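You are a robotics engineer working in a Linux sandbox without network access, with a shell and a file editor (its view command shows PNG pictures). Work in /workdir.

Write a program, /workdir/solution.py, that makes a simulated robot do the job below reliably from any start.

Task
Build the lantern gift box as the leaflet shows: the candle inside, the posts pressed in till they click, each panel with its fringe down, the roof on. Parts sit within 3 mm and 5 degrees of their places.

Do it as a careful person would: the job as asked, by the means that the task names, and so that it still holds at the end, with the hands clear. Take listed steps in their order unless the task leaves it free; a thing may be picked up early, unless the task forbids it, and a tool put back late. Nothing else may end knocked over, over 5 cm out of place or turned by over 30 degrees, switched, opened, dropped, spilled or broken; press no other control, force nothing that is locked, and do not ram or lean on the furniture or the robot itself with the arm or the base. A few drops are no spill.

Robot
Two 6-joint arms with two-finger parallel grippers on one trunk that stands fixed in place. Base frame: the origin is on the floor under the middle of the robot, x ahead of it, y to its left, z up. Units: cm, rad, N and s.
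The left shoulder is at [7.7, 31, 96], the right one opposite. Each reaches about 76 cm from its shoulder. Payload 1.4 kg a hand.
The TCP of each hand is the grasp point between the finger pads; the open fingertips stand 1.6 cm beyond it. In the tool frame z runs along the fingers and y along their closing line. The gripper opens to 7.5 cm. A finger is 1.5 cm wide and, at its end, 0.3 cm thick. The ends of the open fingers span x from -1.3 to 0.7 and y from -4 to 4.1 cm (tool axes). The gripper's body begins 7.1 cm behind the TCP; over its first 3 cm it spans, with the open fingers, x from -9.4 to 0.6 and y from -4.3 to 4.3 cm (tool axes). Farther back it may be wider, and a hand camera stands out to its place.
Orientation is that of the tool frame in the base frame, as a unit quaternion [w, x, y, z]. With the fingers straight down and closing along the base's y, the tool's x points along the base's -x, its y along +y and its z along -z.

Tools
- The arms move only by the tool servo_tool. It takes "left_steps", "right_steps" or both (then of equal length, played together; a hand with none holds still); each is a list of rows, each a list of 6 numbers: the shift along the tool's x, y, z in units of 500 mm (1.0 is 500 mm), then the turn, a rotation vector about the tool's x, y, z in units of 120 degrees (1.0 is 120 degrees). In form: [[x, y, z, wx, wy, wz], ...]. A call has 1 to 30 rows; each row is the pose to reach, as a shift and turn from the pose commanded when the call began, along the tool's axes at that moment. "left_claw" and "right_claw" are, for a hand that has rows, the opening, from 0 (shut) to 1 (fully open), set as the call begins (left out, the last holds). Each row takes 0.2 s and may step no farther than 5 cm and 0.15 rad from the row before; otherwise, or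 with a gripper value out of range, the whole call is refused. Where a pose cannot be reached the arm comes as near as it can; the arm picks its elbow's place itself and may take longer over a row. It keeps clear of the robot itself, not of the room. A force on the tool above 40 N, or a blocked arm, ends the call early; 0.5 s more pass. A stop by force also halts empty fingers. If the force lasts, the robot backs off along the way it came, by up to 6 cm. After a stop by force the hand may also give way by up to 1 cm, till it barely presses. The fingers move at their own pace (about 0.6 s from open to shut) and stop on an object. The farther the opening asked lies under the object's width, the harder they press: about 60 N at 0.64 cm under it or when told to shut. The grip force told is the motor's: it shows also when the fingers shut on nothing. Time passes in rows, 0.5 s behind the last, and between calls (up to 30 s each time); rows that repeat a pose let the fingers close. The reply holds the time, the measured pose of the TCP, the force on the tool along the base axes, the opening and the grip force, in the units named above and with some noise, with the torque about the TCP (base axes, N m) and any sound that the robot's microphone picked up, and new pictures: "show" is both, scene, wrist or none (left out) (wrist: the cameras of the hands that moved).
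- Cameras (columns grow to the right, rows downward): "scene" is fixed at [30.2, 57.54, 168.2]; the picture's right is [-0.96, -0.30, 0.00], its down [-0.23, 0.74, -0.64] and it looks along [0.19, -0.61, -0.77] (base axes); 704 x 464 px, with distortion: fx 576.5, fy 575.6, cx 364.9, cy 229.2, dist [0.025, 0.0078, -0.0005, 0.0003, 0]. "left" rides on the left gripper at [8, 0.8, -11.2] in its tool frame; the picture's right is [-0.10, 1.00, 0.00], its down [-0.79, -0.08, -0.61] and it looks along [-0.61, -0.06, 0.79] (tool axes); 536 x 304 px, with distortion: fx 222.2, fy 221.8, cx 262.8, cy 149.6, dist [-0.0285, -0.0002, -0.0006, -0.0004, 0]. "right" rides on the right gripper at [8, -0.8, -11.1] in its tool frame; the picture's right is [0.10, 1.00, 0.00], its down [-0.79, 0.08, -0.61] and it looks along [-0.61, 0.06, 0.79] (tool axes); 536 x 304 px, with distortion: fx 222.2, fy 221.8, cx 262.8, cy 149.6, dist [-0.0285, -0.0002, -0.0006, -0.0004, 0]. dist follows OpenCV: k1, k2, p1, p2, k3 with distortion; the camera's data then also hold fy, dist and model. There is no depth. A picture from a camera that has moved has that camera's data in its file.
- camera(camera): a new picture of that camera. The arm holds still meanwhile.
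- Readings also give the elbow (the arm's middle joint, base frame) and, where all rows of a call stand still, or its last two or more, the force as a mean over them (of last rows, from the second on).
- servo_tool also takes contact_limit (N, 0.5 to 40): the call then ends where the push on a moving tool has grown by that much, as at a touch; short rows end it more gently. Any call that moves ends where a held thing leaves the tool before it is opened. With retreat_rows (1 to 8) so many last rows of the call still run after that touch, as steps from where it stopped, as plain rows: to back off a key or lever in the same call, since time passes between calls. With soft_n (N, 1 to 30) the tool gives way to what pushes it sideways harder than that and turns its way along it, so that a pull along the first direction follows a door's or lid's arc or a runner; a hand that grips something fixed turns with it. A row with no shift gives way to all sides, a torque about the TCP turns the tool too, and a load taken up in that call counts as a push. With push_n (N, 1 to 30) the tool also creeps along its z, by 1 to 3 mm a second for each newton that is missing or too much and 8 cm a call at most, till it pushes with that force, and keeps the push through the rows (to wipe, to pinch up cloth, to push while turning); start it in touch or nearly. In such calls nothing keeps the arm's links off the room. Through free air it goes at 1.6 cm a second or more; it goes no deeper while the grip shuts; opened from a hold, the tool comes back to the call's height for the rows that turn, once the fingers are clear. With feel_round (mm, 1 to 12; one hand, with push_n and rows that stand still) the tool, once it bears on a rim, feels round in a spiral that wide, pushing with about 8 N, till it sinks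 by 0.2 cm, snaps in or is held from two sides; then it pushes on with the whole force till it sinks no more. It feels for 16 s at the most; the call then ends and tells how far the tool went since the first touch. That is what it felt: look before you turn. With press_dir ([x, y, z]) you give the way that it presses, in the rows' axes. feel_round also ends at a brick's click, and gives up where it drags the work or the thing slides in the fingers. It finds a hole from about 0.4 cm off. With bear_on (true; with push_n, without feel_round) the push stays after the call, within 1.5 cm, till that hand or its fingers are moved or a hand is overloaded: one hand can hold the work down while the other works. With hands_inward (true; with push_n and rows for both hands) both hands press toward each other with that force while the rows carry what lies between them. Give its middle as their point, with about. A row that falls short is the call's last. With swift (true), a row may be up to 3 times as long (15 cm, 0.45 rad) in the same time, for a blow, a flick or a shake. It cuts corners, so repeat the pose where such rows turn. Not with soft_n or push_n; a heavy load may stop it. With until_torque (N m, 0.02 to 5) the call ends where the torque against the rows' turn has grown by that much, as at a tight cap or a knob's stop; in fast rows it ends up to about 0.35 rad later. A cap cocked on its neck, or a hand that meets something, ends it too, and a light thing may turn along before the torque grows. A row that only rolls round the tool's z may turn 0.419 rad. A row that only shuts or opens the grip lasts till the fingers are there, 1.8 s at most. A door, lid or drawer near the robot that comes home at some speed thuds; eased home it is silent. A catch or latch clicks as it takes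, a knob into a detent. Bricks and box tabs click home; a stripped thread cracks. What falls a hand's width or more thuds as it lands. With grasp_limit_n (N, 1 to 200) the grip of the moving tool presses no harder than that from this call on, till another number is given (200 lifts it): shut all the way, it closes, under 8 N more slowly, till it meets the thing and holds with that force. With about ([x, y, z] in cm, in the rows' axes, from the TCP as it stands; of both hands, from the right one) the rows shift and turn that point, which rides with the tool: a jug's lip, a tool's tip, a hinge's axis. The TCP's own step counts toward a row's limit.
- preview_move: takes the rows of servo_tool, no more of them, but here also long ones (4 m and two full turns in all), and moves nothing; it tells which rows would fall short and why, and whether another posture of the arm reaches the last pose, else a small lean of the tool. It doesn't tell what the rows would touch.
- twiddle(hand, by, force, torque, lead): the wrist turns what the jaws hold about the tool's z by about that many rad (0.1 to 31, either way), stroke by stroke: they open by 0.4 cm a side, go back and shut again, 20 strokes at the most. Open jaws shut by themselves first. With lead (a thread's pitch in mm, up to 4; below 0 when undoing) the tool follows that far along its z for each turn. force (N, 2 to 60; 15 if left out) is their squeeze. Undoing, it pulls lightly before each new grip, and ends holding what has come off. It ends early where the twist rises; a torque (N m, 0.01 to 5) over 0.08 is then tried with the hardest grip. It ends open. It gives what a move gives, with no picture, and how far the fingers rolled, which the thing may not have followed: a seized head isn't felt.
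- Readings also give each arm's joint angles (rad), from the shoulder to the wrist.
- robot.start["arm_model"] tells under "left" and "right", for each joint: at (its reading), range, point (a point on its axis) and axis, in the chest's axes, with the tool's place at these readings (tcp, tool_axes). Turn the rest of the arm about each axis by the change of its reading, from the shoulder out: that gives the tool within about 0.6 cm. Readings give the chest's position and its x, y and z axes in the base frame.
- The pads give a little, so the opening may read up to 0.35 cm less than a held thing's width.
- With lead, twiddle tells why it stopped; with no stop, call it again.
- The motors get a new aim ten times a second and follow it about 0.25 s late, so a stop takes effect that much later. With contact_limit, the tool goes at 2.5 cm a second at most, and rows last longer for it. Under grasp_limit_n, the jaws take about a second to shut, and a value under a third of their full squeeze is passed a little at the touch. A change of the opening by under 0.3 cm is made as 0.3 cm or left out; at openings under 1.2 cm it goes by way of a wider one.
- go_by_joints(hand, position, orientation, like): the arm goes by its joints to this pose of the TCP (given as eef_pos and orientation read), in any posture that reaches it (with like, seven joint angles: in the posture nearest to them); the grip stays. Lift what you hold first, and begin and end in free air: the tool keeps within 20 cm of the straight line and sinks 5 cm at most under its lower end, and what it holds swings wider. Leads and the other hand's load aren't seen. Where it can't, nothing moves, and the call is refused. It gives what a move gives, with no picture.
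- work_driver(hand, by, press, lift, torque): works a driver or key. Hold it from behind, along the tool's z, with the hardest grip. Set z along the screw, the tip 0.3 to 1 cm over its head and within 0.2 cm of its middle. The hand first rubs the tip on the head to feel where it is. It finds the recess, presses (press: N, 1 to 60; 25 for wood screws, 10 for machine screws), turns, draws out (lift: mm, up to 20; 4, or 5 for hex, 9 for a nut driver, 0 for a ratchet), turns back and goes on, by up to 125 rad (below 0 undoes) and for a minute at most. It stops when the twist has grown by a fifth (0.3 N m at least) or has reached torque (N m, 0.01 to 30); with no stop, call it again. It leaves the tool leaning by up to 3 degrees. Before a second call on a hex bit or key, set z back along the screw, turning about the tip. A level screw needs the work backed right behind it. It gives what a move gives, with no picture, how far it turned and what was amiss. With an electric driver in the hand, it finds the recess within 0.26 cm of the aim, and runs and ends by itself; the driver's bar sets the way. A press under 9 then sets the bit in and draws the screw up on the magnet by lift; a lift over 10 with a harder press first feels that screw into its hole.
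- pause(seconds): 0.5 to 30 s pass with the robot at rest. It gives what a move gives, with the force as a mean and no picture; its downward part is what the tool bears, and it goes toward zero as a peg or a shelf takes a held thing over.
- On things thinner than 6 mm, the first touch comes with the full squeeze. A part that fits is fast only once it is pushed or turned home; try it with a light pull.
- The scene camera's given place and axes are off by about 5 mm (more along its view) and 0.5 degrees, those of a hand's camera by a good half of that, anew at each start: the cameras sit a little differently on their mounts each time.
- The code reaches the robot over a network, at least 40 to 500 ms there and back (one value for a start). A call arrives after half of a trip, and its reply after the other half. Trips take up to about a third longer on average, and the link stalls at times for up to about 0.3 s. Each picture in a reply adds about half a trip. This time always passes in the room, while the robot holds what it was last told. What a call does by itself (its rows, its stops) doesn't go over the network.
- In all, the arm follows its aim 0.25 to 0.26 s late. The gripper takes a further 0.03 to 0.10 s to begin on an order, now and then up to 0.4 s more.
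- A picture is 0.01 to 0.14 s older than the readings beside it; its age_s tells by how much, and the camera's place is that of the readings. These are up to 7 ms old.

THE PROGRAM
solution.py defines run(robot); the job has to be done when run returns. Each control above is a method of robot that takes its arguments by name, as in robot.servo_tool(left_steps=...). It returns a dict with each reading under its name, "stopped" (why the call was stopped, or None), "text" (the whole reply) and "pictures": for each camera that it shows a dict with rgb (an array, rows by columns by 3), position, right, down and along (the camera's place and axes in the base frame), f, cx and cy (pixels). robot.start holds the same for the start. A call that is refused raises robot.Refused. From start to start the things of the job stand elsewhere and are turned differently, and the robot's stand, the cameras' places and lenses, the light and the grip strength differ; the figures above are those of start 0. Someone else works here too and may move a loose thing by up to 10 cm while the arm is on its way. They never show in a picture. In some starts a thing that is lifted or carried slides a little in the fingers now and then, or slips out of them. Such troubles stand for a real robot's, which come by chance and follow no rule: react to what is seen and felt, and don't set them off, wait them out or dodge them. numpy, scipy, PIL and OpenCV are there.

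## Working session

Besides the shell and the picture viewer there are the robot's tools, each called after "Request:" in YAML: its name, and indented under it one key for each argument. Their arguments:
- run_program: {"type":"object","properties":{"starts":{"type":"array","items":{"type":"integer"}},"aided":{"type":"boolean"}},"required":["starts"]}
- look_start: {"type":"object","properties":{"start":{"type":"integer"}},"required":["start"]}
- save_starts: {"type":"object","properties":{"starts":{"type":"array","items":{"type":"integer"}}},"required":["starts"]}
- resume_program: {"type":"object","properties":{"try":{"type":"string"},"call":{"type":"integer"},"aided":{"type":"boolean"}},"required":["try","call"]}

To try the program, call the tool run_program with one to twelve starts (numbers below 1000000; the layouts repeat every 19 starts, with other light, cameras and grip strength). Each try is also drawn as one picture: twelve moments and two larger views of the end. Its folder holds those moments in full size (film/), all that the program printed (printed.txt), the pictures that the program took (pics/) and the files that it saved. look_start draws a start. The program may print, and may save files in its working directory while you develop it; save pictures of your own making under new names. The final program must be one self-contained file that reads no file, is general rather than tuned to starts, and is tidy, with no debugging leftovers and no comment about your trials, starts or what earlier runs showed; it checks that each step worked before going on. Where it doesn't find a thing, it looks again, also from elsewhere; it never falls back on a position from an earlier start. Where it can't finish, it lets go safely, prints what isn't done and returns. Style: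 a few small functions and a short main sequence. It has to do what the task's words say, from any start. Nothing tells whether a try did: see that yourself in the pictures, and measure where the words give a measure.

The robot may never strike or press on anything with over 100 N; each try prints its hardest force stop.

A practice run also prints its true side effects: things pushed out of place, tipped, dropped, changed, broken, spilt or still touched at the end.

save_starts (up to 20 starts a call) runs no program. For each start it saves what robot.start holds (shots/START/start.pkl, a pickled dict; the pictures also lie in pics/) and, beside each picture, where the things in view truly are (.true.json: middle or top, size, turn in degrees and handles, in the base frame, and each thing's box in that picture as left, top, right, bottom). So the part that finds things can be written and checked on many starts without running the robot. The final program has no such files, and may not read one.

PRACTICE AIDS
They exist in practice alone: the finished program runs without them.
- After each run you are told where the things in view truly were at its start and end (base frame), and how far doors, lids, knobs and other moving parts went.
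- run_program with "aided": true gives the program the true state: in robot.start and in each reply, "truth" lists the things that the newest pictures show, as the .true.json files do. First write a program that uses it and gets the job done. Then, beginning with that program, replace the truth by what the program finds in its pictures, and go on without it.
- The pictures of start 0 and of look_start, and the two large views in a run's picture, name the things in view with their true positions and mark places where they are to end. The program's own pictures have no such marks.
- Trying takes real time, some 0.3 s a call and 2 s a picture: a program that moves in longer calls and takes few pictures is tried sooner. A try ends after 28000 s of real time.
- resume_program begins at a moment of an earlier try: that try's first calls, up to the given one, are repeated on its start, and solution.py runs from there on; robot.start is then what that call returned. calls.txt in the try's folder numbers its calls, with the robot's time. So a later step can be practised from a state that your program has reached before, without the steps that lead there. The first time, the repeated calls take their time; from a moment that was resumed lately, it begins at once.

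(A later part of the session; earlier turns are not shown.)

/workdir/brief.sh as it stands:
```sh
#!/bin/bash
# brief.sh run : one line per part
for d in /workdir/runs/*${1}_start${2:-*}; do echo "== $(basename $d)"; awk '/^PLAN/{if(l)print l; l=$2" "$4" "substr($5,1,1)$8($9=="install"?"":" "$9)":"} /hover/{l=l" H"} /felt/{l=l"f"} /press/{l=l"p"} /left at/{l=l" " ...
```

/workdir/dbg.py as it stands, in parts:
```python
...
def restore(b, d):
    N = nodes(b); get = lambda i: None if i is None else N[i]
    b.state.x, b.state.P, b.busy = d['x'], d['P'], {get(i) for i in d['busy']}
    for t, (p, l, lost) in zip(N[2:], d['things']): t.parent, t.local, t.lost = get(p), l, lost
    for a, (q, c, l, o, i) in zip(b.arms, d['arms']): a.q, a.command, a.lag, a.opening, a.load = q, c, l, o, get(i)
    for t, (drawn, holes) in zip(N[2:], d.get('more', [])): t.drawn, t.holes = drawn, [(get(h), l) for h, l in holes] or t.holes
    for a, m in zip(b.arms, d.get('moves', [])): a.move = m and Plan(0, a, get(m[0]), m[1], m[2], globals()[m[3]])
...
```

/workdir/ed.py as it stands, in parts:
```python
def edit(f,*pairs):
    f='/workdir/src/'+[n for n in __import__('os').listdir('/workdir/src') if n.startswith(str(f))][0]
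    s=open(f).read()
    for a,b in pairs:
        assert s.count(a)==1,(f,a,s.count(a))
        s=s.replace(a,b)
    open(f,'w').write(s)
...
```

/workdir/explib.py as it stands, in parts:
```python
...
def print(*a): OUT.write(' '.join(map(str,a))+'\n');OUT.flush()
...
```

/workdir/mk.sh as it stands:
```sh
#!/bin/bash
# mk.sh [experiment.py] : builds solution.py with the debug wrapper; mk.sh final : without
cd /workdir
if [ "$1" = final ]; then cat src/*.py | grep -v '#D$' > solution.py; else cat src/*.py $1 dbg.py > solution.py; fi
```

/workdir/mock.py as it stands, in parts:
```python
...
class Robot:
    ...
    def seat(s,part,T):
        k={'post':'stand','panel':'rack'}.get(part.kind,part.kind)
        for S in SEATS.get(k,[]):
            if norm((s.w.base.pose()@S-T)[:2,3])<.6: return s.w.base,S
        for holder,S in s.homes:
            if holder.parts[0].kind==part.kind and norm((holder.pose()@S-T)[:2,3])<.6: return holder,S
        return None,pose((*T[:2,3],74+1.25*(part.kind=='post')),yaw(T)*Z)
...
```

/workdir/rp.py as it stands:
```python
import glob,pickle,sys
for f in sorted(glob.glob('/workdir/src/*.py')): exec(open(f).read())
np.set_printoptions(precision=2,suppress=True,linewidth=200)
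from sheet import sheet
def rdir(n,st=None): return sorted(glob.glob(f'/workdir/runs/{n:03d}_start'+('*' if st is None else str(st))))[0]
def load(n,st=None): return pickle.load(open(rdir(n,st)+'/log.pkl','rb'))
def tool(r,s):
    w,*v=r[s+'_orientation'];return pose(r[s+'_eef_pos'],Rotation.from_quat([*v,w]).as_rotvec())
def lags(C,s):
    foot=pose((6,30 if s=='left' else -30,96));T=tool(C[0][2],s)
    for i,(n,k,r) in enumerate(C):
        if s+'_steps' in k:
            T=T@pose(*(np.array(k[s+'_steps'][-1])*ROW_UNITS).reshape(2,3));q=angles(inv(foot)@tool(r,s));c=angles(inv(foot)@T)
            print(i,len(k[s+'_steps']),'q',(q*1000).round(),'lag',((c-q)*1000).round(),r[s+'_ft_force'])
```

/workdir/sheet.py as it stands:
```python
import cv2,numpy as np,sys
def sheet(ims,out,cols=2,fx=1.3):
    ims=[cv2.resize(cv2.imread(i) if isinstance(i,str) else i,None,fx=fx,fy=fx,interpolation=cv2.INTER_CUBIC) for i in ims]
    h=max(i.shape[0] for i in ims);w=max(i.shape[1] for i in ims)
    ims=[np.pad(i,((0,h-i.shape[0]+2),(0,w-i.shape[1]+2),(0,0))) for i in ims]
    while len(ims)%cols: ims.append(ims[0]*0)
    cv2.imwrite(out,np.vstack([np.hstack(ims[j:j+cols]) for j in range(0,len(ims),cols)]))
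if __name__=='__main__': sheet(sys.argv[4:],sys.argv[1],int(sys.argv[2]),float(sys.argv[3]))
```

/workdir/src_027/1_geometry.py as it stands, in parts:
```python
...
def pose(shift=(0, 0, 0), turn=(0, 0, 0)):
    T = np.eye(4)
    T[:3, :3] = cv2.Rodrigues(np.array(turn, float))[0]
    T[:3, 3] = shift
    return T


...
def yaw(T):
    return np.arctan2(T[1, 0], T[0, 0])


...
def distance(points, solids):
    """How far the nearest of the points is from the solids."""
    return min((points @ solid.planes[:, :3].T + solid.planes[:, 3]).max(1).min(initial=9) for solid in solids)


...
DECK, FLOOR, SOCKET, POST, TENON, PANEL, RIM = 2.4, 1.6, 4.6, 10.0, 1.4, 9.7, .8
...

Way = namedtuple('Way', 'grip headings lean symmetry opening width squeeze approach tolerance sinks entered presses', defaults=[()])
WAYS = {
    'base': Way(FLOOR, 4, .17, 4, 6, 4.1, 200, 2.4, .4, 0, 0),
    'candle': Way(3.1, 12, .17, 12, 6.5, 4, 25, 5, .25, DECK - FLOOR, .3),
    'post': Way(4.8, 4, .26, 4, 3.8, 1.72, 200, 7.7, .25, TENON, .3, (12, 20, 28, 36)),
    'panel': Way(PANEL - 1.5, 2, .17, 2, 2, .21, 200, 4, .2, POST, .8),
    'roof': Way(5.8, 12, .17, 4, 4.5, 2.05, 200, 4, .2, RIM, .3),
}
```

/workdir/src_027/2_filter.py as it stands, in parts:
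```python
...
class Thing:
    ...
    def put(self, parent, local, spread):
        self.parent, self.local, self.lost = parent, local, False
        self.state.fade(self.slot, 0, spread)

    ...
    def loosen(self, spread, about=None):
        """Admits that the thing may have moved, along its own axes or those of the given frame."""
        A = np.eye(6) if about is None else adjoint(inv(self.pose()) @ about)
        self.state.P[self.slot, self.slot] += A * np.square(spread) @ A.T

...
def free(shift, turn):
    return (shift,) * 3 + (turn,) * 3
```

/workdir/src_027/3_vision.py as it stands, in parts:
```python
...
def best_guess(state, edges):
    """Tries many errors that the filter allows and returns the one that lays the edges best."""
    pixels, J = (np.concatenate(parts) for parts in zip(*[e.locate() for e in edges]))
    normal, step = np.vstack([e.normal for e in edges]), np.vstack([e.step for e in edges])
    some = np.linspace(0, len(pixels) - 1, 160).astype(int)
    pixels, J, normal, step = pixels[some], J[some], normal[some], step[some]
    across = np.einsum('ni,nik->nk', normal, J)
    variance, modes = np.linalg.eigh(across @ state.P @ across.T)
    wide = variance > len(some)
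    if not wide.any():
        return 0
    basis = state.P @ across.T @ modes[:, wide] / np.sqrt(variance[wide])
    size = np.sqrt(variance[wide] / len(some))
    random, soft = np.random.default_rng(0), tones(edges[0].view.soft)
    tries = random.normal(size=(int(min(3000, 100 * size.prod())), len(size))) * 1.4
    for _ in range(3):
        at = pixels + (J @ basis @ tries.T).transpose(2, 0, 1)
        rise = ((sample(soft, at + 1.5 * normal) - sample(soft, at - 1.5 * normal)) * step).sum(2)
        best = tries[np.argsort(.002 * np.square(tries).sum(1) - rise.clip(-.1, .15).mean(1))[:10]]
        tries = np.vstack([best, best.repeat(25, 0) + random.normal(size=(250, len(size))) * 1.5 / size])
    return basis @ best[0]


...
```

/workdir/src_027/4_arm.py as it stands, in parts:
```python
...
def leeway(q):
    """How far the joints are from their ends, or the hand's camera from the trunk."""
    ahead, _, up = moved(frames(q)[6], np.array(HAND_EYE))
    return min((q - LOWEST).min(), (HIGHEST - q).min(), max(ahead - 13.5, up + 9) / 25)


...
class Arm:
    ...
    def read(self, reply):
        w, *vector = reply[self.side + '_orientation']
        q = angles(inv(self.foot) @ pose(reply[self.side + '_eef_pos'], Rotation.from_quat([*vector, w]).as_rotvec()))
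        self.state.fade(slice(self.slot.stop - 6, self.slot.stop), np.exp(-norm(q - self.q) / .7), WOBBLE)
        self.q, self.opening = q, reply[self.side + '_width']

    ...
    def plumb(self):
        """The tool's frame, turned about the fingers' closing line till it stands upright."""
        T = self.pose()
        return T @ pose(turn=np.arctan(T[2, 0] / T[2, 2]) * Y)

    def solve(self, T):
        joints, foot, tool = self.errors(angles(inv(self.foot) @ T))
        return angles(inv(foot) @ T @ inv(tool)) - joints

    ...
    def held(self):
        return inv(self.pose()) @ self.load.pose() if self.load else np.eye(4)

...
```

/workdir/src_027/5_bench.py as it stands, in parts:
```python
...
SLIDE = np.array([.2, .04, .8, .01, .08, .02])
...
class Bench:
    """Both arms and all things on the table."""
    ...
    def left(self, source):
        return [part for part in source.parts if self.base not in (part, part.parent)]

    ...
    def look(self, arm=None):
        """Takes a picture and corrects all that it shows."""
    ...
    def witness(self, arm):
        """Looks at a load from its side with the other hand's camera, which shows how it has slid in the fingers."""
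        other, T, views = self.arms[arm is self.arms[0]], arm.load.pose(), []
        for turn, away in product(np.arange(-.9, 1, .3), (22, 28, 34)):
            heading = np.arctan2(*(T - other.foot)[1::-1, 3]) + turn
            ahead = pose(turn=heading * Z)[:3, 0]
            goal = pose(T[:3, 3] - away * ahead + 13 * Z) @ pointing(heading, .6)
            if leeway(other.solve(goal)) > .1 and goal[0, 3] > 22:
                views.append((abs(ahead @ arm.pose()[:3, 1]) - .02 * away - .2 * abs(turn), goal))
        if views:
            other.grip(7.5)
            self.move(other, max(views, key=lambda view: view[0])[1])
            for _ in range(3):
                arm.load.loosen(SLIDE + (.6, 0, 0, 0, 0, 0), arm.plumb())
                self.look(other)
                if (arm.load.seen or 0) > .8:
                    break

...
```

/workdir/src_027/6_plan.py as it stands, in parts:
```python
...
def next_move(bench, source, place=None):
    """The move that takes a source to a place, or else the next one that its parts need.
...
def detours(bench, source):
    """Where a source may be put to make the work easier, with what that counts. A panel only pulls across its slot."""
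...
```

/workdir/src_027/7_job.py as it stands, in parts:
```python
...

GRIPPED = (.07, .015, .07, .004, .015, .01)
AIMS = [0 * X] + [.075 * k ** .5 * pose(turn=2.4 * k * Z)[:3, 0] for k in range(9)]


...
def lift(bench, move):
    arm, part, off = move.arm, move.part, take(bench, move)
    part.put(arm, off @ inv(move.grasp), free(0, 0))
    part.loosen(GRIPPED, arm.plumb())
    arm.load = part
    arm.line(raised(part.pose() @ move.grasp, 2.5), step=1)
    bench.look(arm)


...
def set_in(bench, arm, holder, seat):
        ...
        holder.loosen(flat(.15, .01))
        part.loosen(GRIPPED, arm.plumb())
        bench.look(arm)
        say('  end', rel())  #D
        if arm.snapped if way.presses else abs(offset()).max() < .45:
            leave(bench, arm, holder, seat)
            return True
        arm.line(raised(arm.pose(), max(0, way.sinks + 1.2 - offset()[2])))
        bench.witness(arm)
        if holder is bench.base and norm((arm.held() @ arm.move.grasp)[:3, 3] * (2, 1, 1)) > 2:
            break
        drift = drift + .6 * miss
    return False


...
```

```bash
cd /workdir && cat tx.py; python3 - <<'EOF'
exec(open('/workdir/rp.py').read())
C,S,_=load(27,128)
for i in range(355,366):
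    n,k,r=C[i]; print(i,list(k),len(k.get('left_steps',k.get('right_steps'))),r['left_eef_pos'],r['right_eef_pos'],r['stopped'])
    if 'reach' in r['text']: print('     ',[l for l in r['text'].split('\n') if 'reach' in l])
EOF
./brief.sh 027 146; grep -n "PLAN\|TROUBLE" runs/027_start146/out.txt | cut -c1-120 | head -20
```

```text
# tx.py run start n... : prints calls
exec(open('rp.py').read())
C=load(int(sys.argv[1]),sys.argv[2])[0]
for n in map(int,sys.argv[3:]):
    name,k,r=C[n];s='left' if any(a.startswith('left') for a in k) else 'right'
    print(n,name,{a:(len(b) if a.endswith('steps') else b) for a,b in k.items()},'\n   ',' ; '.join(l for l in r['text'].split('\n') if not l.startswith(('left' if s=='right' else 'right','chest','truth')) and 'elbow' not in l and 'orient' not in l)[:700])
355 ['left_steps', 'show'] 1 [53.79, 28.02, 84.12] [20.04, -52.67, 100.62] None
356 ['left_steps'] 2 [53.61, 28.05, 84.62] [20.04, -52.67, 100.62] None
357 ['right_steps', 'right_claw', 'grasp_limit_n'] 1 [53.61, 28.04, 84.6] [20.04, -52.67, 100.62] None
358 ['right_steps'] 30 [53.62, 28.04, 84.61] [40.85, 6.93, 102.37] None
359 ['right_steps'] 18 [53.62, 28.04, 84.61] [32.94, 16.06, 101.34] None
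      ['right hand out of reach, approached as far as the arm can: row 7 (row 7: the arm would meet the other arm; short by 0.8 cm and 0.017 rad)']
360 ['left_steps'] 7 [53.62, 28.03, 84.61] [32.84, 16.1, 101.35] None
      ['left hand out of reach, approached as far as the arm can: row 1 (row 1: the arm would meet the other arm; short by 0.4 cm and 0.0 rad)']
361 ['left_steps', 'show'] 1 [53.62, 28.03, 84.61] [32.84, 16.1, 101.35] None
362 ['right_steps', 'right_claw', 'grasp_limit_n'] 1 [53.63, 28.03, 84.62] [32.84, 16.11, 101.36] None
363 ['right_steps'] 1 [53.63, 28.03, 84.62] [32.84, 16.11, 101.36] None
364 ['right_steps', 'show'] 1 [53.63, 28.03, 84.62] [32.84, 16.11, 101.36] None
365 ['right_steps'] 30 [53.64, 28.02, 84.63] [27.5, -50.55, 102.66] None
== 027_start146
16 base l10 carry:|36 candle l20:|TROUBLE the candle has moved|44 candle l10: H 0.76|TROUBLE the stand is out of reach|TROUBLE the stand is out of reach|73 post r50 drag:|88 post r25 drag:|101 post r30: Hf 0.86|125 post r25: Hf Hf 0.97|164 post r30: Hf 0.99|188 post r45 drag:|201 post r45: Hfpp 1.00|224 panel l10: H H 0.94|258 panel l10: H H H H H 0.73|330 panel l10: H 0.91|359 panel l15: H 0.85|382 roof r20: H 0.82|calls 412 clock None cpu 196.31|
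8:PLAN 16 t39 base left -0.55 lean 10 carry [41.6  4.5] [37.5  7.5]
18:PLAN 36 t105 candle left 0.40 lean 20 install [58.71 30.59] [0. 0.]
20:TROUBLE the candle has moved
23:PLAN 44 t0 candle left 0.17 lean 10 install [54.19 35.08] [0. 0.]
46:TROUBLE the stand is out of reach
48:TROUBLE the stand is out of reach
50:PLAN 73 t197 post right 0.52 lean 50 drag [63.08 -5.06] [ 54.86 -10.79]
57:PLAN 88 t241 post right 0.04 lean 25 drag [ 54.86 -11.03] [ 51.56 -13.31]
64:PLAN 101 t269 post right 0.44 lean 30 install [51.61 -7.82] [4.6 4.6]
89:PLAN 125 t328 post right 0.30 lean 25 install [ 56.87 -13.83] [-4.6  4.6]
128:PLAN 164 t424 post right 0.50 lean 30 install [57.06 -8.24] [ 4.6 -4.6]
150:PLAN 188 t476 post right 0.31 lean 45 drag [ 50.92 -13.49] [61.36 -6.49]
157:PLAN 201 t499 post right 0.57 lean 45 install [61.88 -6.31] [-4.6 -4.6]
182:PLAN 224 t543 panel left 0.15 lean 10 install [40.59 27.45] [0.  4.6]
214:PLAN 258 t612 panel left 0.16 lean 10 install [43.86 25.75] [-4.6 -0. ]
288:PLAN 330 t743 panel left 0.17 lean 10 install [47.06 23.96] [ 0.  -4.6]
310:PLAN 359 t801 panel left 0.21 lean 15 install [50.27 22.21] [ 4.6 -0. ]
329:PLAN 382 t845 roof right 0.20 lean 20 install [ 42.24 -30.44] [ 0. -0.]
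```

```bash
cd /workdir && sed -n 40,50p runs/027_start146/out.txt | cut -c1-140; cat t4.py; cat > t11.py <<'EOF'
exec(open('rp.py').read())
exec(open('dbg.py').read().split('SHOTS = []; SNAPS = {}')[1].split('_look = ')[0])
import time
C,S,N=load(27,146)
class R: start=C[0][2]
b=Bench(R); n=int(sys.argv[1]); restore(b,pickle.loads(N[n]))
for t in b.loose: print(t.kind,t.pose()[:2,3],round(np.degrees(yaw(t.pose()))))
for extra,place in detours(b,b.stand):
    model=deepcopy(b,{id(R):None}); source=model.stand; log=[]; p=place
    try:
        while p is not None or model.left(source):
            move,p=next_move(model,source,p),None; change=move.seat@inv(move.part.pose()); log.append(f'{move.action.__name__[0]}{move.cost:.2f}')
            if move.action is install: move.part.parent,move.part.local=model.base,move.seat
            else: source.local,source.drawn=change@source.local,source.drawn+change[:3,3]
    except Trouble as e: log.append('X')
    print(round(extra,2),place is not None and (place-b.stand.pose())[:2,3],log)
EOF
python3 - <<'EOF'
import pickle
print(sorted(pickle.load(open('/workdir/runs/027_start146/log.pkl','rb'))[2])[:30])
EOF
```

```text
  down [-0.02  0.01  0.35  0.11  0.14 -0.04]
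    trials [0.61 0.37]
  look 64 l ba0.95 ra0.92 ca0.61 held [-0.   -0.01 -0.03  0.1   0.75 -0.03]
  end [ 0.   -0.01  0.1   0.07  0.2   0.07]
  look 67 l ba0.89 st1.00 ra0.98 ro0.78
  left at [ 0.1  -0.02  0.03  0.16  0.15 -0.03] 0.76
TROUBLE the stand is out of reach
  look 70 l ba0.81 st0.99 ra0.97 ro0.87
TROUBLE the stand is out of reach
  look 73 l ba0.99 st0.93 ra0.94 ro0.78
PLAN 73 t197 post right 0.52 lean 50 drag [63.08 -5.06] [ 54.86 -10.79]
exec(open('rp.py').read())
import json,time,os
say=lambda *a:None
NAMES = dict(base='lantern base', stand='lantern post', rack='lantern panel', roof='lantern roof', candle='battery candle')
class R: pass
deg=lambda p:f'{p.arm.side[0]}{np.degrees(np.arccos(-p.grasp[2,2])):.0f}'
for st in map(int,sys.argv[1:]) if sys.argv[1:] else range(19):
    r=R();r.start=pickle.load(open(f'shots/{st%19}/start.pkl','rb'));b=Bench(r);t0=time.time()
    T=sum([json.load(open(f))['things'] for f in glob.glob(f'shots/{st%19}/pics/*.true.json')],[])
    for root in b.loose:
        L={tuple(t['centre']):t for t in T if t['name']==NAMES[root.kind]}
        H=[t for t in T if t['name']=={'stand':'post stand','rack':'panel rack'}.get(root.kind)]
        if not L: root.put(None,pose((61.4,47.9,74)),free(0,0));continue
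        c=H[0]['centre'] if H else np.mean(list(L),0);root.put(None,pose((c[0],c[1],74),Z*np.radians(list(L.values())[0]['yaw'])),free(0,0))
    out=[f'{st:2d}']
    if st>=100:
        rng=np.random.default_rng(st)
        RG=dict(base=(36,68,-8,24,180,0,8.2),stand=(38,64,-26,3,30,-90,6.3),rack=(41,60,12,32,35,-90,7.6),roof=(34,66,-45,-5,180,0,8.5),candle=(33,68,-12,48,180,0,3))
        while True:
            Q={k:(rng.uniform(*v[:2]),rng.uniform(*v[2:4]),np.radians(v[5]+rng.uniform(-v[4],v[4]))) for k,v in RG.items()}
            if all(np.hypot(Q[a][0]-Q[c][0],Q[a][1]-Q[c][1])>RG[a][6]+RG[c][6]+1.2 for a in Q for c in Q if a<c): break
        for root in b.loose: x,y,a=Q[root.kind];root.put(None,pose((x,y,74),Z*a),free(0,0))
        out+=[' '.join(f'{k[:2]}{v[0]:.0f},{v[1]:.0f}' for k,v in Q.items()),'>']
    try:
        for kind in('base',*ORDER):
            src=getattr(b,kind);out+=['|']
            if src.lost: continue
            for _ in range(9):
                c,place,_=easiest(b,kind);p=next_move(b,src,place)
                if p.action is install: p.part.put(b.base,p.seat,free(0,0));out.append(deg(p)+'!'*int(p.cost>.6))
                else:
                    ch=p.seat@inv(p.part.pose());src.put(None,ch@src.pose(),free(0,0));src.drawn=src.drawn+ch[:3,3]
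                    out.append(f'D{ch[:2,3].round().astype(int)}{deg(p)}' if p.action is drag else f'C{p.seat[:2,3].astype(int)}{deg(p)}'+(f' {c:.2f}' if kind=='base' else ''))
                if not b.left(src): break
    except Trouble as x: out.append('FAIL '+str(x))
    print(*out,'%.0fs'%(time.time()-t0))
[3, 5, 7, 9, 12, 14, 16, 21, 23, 25, 29, 36, 39, 42, 44, 47, 50, 52, 55, 57, 59, 61, 64, 67, 70, 73, 78, 80, 82, 88]
```

```bash
cd /workdir && python3 t11.py 67 & cd /workdir && python3 t11.py 73 > /tmp/b.txt; wait; cat /tmp/b.txt
```

```text
base [37.63  7.48] 0
stand [66.08 -2.45] -4
rack [45.37 24.83] 62
roof [ 42.02 -30.3 ] 55
candle [37.72  7.46] 0
0 False ['i0.79', 'i0.80', 'i0.98', 'X']
0.06 [-3.28 -2.29] ['d0.52', 'i0.79', 'X']
0.06 [-3.28  2.29] ['d0.53', 'i0.86', 'X']
0.06 [-4.  0.] ['d0.52', 'i0.79', 'X']
0.06 [-0.69 -3.94] ['d0.52', 'i0.81', 'X']
0.06 [-0.69  3.94] ['X']
0.09 [-5.73 -4.02] ['d0.52', 'i0.63', 'X']
0.09 [-5.73  4.02] ['d0.53', 'i0.67', 'X']
0.09 [-7.  0.] ['d0.53', 'i0.73', 'X']
0.09 [-1.22 -6.89] ['d0.52', 'i0.73', 'X']
0.09 [-1.22  6.89] ['X']
0.11 [-8.19 -5.74] ['d0.52', 'i0.51', 'i0.69', 'X']
0.11 [-8.19  5.74] ['d0.53', 'i0.43', 'X']
0.11 [-10.   0.] ['d0.53', 'i0.61', 'i0.81', 'X']
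0.11 [-1.74 -9.85] ['d0.52', 'i0.65', 'X']
0.11 [-1.74  9.85] ['d0.80', 'i0.79', 'X']
0.14 [-11.47   8.03] ['X']
0.14 [ -2.43 -13.79] ['d0.57', 'i0.56', 'X']
0.14 [-2.43 13.79] ['d0.90', 'i0.54', 'X']
base [37.62  7.51] 0
stand [66.05 -2.47] -4
rack [45.37 24.84] 62
roof [ 42.05 -30.32] 55
candle [37.72  7.49] 0
0 False ['i0.79', 'i0.80', 'i0.98', 'X']
0.06 [-3.28 -2.29] ['d0.52', 'i0.79', 'X']
0.06 [-3.28  2.29] ['d0.53', 'i0.86', 'X']
0.06 [-4.  0.] ['d0.53', 'i0.79', 'X']
0.06 [-0.69 -3.94] ['d0.52', 'i0.81', 'X']
0.06 [-0.69  3.94] ['X']
0.09 [-5.73 -4.02] ['d0.52', 'i0.63', 'X']
0.09 [-5.73  4.02] ['d0.53', 'i0.67', 'X']
0.09 [-7.  0.] ['d0.53', 'i0.73', 'X']
0.09 [-1.22 -6.89] ['d0.52', 'i0.73', 'X']
0.09 [-1.22  6.89] ['X']
0.11 [-8.19 -5.74] ['d0.52', 'i0.51', 'i0.68', 'i1.42', 'd0.32', 'i0.58']
0.11 [-8.19  5.74] ['d0.53', 'i0.43', 'X']
0.11 [-10.   0.] ['d0.53', 'i0.61', 'i0.80', 'X']
0.11 [-1.74 -9.85] ['d0.52', 'i0.65', 'X']
0.11 [-1.74  9.85] ['d0.80', 'i0.79', 'X']
0.14 [-11.47   8.03] ['X']
0.14 [ -2.43 -13.79] ['d0.57', 'i0.56', 'X']
0.14 [-2.43 13.79] ['d0.90', 'i0.54', 'X']
```

```bash
cd /workdir && grep -H "TROUBLE" runs/01[5-9]*/out.txt runs/02*/out.txt | sed 's/runs\///; s/\/out.txt:TROUBLE//' | cut -c1-90 | awk '{k=$0; sub(/^[^ ]* /,"",k); a[k]=a[k]" "$1} END{for(k in a) print k":"a[k]}' | cut -c1-420; ls -d runs/01[5-9]* runs/02[17]* | wc -l; grep -l "left the tool" runs/*/out.txt
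```

```text
the candle has moved: 027_start146
the panel has moved: 025_start97 025_start97
out of reach: 015_start28 015_start28 015_start28 015_start28 021_start97 021_start97 021_start97 021_start97 027_start128
the candle does not go in: 015_start19 015_start19 015_start19 015_start19
the panel did not stay in its place: 025_start97
the candle is not between the fingers: 019_start95 019_start95 019_start95 021_start109 021_start95
the panel does not go in: 015_start32 015_start32 015_start32 015_start32 021_start100 021_start100 021_start100 021_start108 021_start108 021_start108 021_start97 021_start97 021_start97 024_start97 024_start97 024_start97 024_start97 026_start97
the panel is nowhere to be seen: 025_start97
the roof slipped out: 019_start87
the rack has moved: 018_start75
the base slipped out: 021_start100 021_start108 027_start114 027_start116 027_start127
the roof has moved: 019_start86
the base is not between the fingers: 016_start47 016_start47 016_start47
the stand is out of reach: 027_start146 027_start146
the post does not go in: 015_start22 015_start22 015_start22 015_start22 016_start31 016_start31 016_start31
the fingers missed the panel: 018_start75 018_start75 018_start75
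the base has moved: 016_start20 021_start100 021_start108 021_start97 027_start126 027_start128 027_start133
49
runs/005_start0/out.txt
runs/019_start87/out.txt
runs/021_start100/out.txt
runs/021_start108/out.txt
runs/027_start114/out.txt
runs/027_start116/out.txt
runs/027_start127/out.txt
```

```bash
cd /workdir && python3 ev.py 27 | cut -c1-130; python3 ev.py 19 | cut -c1-130 | head -60
```

```text
027_start114
    LEFT 28
    MOVED panel rack 190-191 [50.8 20.8]->[47.8 22.8] yaw -121.0->-121.0
027_start116
    LEFT 28
027_start117
    MOVED panel rack 226-227 [59.7 24.9]->[50.7 28.1] yaw -109.0->-108.0
    slide post 198 [-0.05  0.    0.27  0.04 -0.86 -0.03]
    slide panel 277 [ 0.32 -0.01  0.57 -0.05 -0.65  0.39]
    slide roof 388 [-0.03  0.03  0.01 -1.98 -0.65 -4.13]
    slide roof 390 [-0.01  0.06 -0.01 -0.35  0.47 -2.49]
027_start119
    slide base 30 [ 0.01  0.    0.    0.24 -2.78  0.35]
    slide candle 67 [ 0.06  0.01  0.62  0.08  1.84 -0.03]
    slide panel 237 [ 0.13  0.    0.5   0.09 -1.12  0.1 ]
    slide roof 300 [-0.23  0.05  0.09 -1.8  -1.53 -2.79]
027_start121
027_start126
027_start127
    LEFT 30
    slide candle 69 [ 0.38  0.    0.24  0.   -2.54  0.  ]
    slide candle 80 [-0.29  0.    0.24 -0.01  0.24 -0.01]
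    slide candle 84 [ 0.29 -0.01 -0.22  0.04 -0.08 -0.01]
    slide panel 295 [ 0.28  0.    0.57  0.16 -0.73  0.46]
    slide panel 380 [ 0.25  0.    0.43  0.09 -0.51  0.34]
    slide roof 402 [ 0.01  0.04 -0.   -1.24 -1.39 -6.65]
027_start128
    MOVED lantern base 20-21 [58.   8.6]->[61.1  8.3] yaw -173.0->-172.0
    slide panel 255 [ 0.29 -0.01 -0.06  0.17  1.05  0.9 ]
    slide panel 276 [-0.4   0.02  0.11 -0.04  0.08 -0.45]
027_start133
    MOVED lantern base 19-20 [44.3  1. ]->[39.7  4.7] yaw -176.0->-174.0
    MOVED panel rack 210-211 [50.8 20.8]->[47.6 22.8] yaw -121.0->-121.0
    slide roof 337 [-0.02 -0.    0.01  0.96 -0.35  2.01]
027_start135
    MOVED panel rack 233-234 [57.6 12.5]->[48.2 10.3] yaw -79.0->-79.0
    slide base 27 [ 0.01  0.    0.   -0.17 -2.62  0.1 ]
    slide post 171 [-0.09  0.    0.11 -0.04  2.56 -0.12]
027_start138
    slide base 29 [ 0.01  0.   -0.    0.32 -2.22  0.1 ]
027_start146
    slide panel 283 [ 0.13  0.    0.47  0.18 -0.88  0.34]
    slide roof 394 [-0.05  0.02  0.04 -1.36 -1.36 -3.81]
019_start79
    MOVED panel rack 171-172 [59.7 24.9]->[51.8 27.8] yaw -109.0->-109.0
019_start80
    slide candle 53 [ 0.12  0.    0.46 -0.01 -2.63 -0.14]
019_start82
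019_start84
    slide candle 50 [-0.01 -0.01  0.5   0.08 -0.8  -0.03]
    slide panel 200 [ 0.19  0.    0.37 -0.1  -1.01 -0.02]
019_start86
    MOVED lantern roof 255-256 [ 60.2 -33.5]->[ 61.8 -38.5] yaw 65.0->66.0
019_start87
    LEFT 289
    slide post 76 [-0.14  0.   -0.44 -0.03 -0.38  0.03]
    slide panel 169 [ 0.15  0.01  0.48 -0.05 -2.47  0.04]
    slide panel 252 [ 0.19  0.01  0.59  0.08 -1.88 -0.16]
019_start90
    slide candle 78 [-0.11  0.02  0.16 -0.07 -2.18 -0.26]
    slide roof 294 [ 0.18 -0.02 -0.05  1.2  -1.07  6.29]
019_start92
    MOVED panel rack 198-199 [57.  16.7]->[50.6 18.2] yaw -104.0->-104.0
    slide panel 332 [ 0.18  0.    0.39  0.   -0.73  0.26]
019_start93
    MOVED panel rack 164-165 [57.2 18. ]->[54.6 16.9] yaw -69.0->-69.0
    MOVED panel rack 207-208 [54.5 16.9]->[52.3 15.9] yaw -69.0->-70.0
019_start94
    slide base 27 [ 0.02  0.   -0.01 -0.15 -3.18 -0.09]
019_start95
019_start96
    MOVED panel rack 168-169 [54.1 23.6]->[50.1 25.3] yaw -111.0->-111.0
    slide post 75 [-0.19  0.   -0.57 -0.07 -0.27  0.  ]
```

```bash
cd /workdir && cat ed.py && python3 - <<'EOF'
from ed import *
edit(1,("""    return min((points @ solid.planes[:, :3].T + solid.planes[:, 3]).max(1).min(initial=9) for solid in solids)
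""","""    return min(np.c_[points @ solid.planes[:, :3].T + solid.planes[:, 3], points - solid.corners.max(0),
                     solid.corners.min(0) - points].max(1).min(initial=9) for solid in solids)
"""),
("""Way = namedtuple('Way', 'grip headings lean symmetry opening width squeeze approach tolerance sinks entered presses', defaults=[()])
WAYS = {
    'base': Way(FLOOR, 4, .17, 4, 6, 4.1, 200, 2.4, .4, 0, 0),
    'candle': Way(3.1, 12, .17, 12, 6.5, 4, 25, 5, .25, DECK - FLOOR, .3),
    'post': Way(4.8, 4, .26, 4, 3.8, 1.72, 200, 7.7, .25, TENON, .3, (12, 20, 28, 36)),
    'panel': Way(PANEL - 1.5, 2, .17, 2, 2, .21, 200, 4, .2, POST, .8),
    'roof': Way(5.8, 12, .17, 4, 4.5, 2.05, 200, 4, .2, RIM, .3),
}""","""Way = namedtuple('Way', 'grip headings lean symmetry opening width squeeze give approach tolerance sinks entered presses')
WAYS = {
    'base': Way(FLOOR, 4, .17, 4, 6, 4.1, 200, 1, 2.4, .4, 0, 0, ()),
    'candle': Way(3.1, 12, .17, 12, 6.5, 4, 25, 1, 5, .25, DECK - FLOOR, .3, ()),
    'post': Way(4.8, 4, .26, 4, 3.8, 1.72, 200, 1, 7.7, .25, TENON, .3, (12, 20, 28, 36)),
    'panel': Way(PANEL - 1.5, 2, .17, 2, 2, .21, 200, .3, 4, .2, POST, .8, ()),
    'roof': Way(5.8, 12, .17, 4, 4.5, 2.05, 200, 1, 4, .2, RIM, .3, ()),
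}"""))
edit(5,("""            if leeway(other.solve(goal)) > .1 and goal[0, 3] > 22:""","""            if leeway(other.solve(goal)) > .1 and goal[0, 3] > 22 and norm((goal - arm.foot)[:2, 3]) > 33:"""),
("""            for _ in range(3):
                arm.load.loosen(SLIDE + (.6, 0, 0, 0, 0, 0), arm.plumb())
                self.look(other)
                if (arm.load.seen or 0) > .8:
                    break
""","""            for doubt in (.1, 1, 1, 1):
                arm.load.loosen(doubt * (SLIDE + (.6, 0, 0, 0, 0, 0)), arm.plumb())
                self.look(other)
                if (arm.load.seen or 0) > .8:
                    break
"""))
edit(7,("""GRIPPED = (.07, .015, .07, .004, .015, .01)
AIMS = [0 * X] + [.075 * k ** .5 * pose(turn=2.4 * k * Z)[:3, 0] for k in range(9)]
""","""GRIPPED = np.array([.07, .015, .07, .004, .015, .01])
AIMS = [x * X + y * Y for x, y in [(0, 0), (0, 0), (.15, 0), (-.15, 0), (0, .12), (0, -.12), (.28, .05), (-.28, -.05)]]
"""),
("""    part.put(arm, off @ inv(move.grasp), free(0, 0))
    part.loosen(GRIPPED, arm.plumb())""","""    part.put(arm, off @ inv(move.grasp), free(0, 0))
    part.loosen(WAYS[part.kind].give * GRIPPED, arm.plumb())"""),
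("""        part.loosen(GRIPPED, arm.plumb())
        bench.look(arm)""","""        part.loosen(way.give * GRIPPED, arm.plumb())
        bench.look(arm)"""),
("""        bench.witness(arm)
        if holder is bench.base and norm((arm.held() @ arm.move.grasp)[:3, 3] * (2, 1, 1)) > 2:
            break
""","""        if holder is bench.base:
            bench.witness(arm)
            if norm((arm.held() @ arm.move.grasp)[:3, 3] * (2, 1, 1)) > 2:
                break
"""))
EOF
(python3 t4.py 0 1 2 3 4 5 6 7 8 9 > /tmp/a.txt &  python3 t4.py 10 11 12 13 14 15 16 17 18 > /tmp/b.txt; wait); cat /tmp/a.txt /tmp/b.txt
```

```text
def edit(f,*pairs):
    f='/workdir/src/'+[n for n in __import__('os').listdir('/workdir/src') if n.startswith(str(f))][0]
    s=open(f).read()
    for a,b in pairs:
        assert s.count(a)==1,(f,a,s.count(a))
        s=s.replace(a,b)
    open(f,'w').write(s)
def swap(f,first,nxt,new):
    f='/workdir/src/'+[n for n in __import__('os').listdir('/workdir/src') if n.startswith(str(f))][0]
    s=open(f).read();a=s.index(first);b=s.index(nxt,a+1) if nxt else len(s)
    open(f,'w').write(s[:a]+new+s[b:])
 0 | C[36  0]r10 0.53 | C[36 24]l45 l10 | r15 r15 r20 r20 | l15 l15 l10 l20 | r15 24s
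 1 | C[36  0]l10 0.49 | l10 | r15 r15 r15 r15 | D[-4  1]l10 l15 l15 l15 D[ 2 -1]l10 l10 | r10 15s
 2 | C[33 -6]r10 0.65 | l10 | r15 r15 r15 r15 | D[-7 -1]l15 l25 l20 l30 D[5 1]l10 l30 | r15 51s
 3 | C[36  0]l10 0.49 | l10 | r15 r20 r20 r20 | D[-9  3]l10 l10 l10 l20 D[ 8 -3]l10 l15 | r20 16s
 4 | C[34  0]l15 0.33 | l5 | r15 r15 r20 r25 | l15 l10 l10 l15 | r10 18s
 5 | C[33  0]l25 0.29 | C[36 27]l35 l10 | l15 l15 l15 l15 | l10 l10 l10 l15 | r10 20s
 6 | C[36  0]l10 0.28 | l10 | r15 r15 r15 r15 | l10 l15 l15 l10 | r10 15s
 7 | C[34  0]r10 0.54 | l20 | D[-2 10]l20 l15 l15 l25 D[ 1 -8]l15 l20 | l10 l15 l15 l10 | r10 21s
 8 | C[36  0]l10 0.28 | l10 | r15 r20 r20 r25 | l15 l10 l10 l15 | r10 13s
 9 | C[36  0]l50 0.33 | r20 | r15 r15 r20 r20 | l15 l15 l10 l10 | r20 11s
10 | C[33  0]l10 0.33 | l10 | r15 r20 r20 r25 | l10 l10 l15 l15 | r25 15s
11 | C[36  0]l15 0.27 | l10 | r15 r20 r20 r25 | l15 l10 l10 l15 | r20 14s
12 | C[36 -1]r10 0.34 | C[36 24]l35 l10 | r15 r20 r20 r30 | l10 l10 l20 l20 | C[ 36 -24]r45 r10 26s
13 | C[37  7]l10 0.73 | l20 | D[-11  -8]r50 r30 r25 r30 D[10  7]r45 r45 | l10 l10 l10 l10 | r20 110s
14 | C[33  4]l10 0.47 | C[36 24]l45 l10 | r15 r20 r25 r30 | l10 l10 l10 l25 | r10 27s
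15 | C[36  0]l10 0.33 | l10 | D[-3 -2]r20 r15 r25 r25 D[2 1]r15 r15 | l10 l15 l15 l10 | r10 16s
16 | C[36  0]r10 0.45 | l10 | r15 r15 r15 r15 | D[-10   2]l10 l10 l10 l15 D[ 8 -2]l10 l15 | r10 17s
17 | C[36  0]l20 0.44 | l10 | r15 r15 r15 r15 | D[-7 -3]l10 l15 l15 l25 D[5 2]l10 l10 | r10 16s
18 | C[34  0]r55 0.49 | r10 | r15 r15 r15 r15 | l10 l10 l20 l30 | r30 12s
```

```bash
cd /workdir && ./mk.sh && python3 mock.py 4 2>&1 | tail -5 | cut -c1-300
```

```text
16 base l15 carry|35 candle l5 install|55 post r15 install|79 post r15 install|100 post r20 install|121 post r25 install|142 panel l10 install|165 panel l10 install|185 panel l15 install|205 panel l15 install|225 roof r10 install|
4 [] installed 10 calls 249
```

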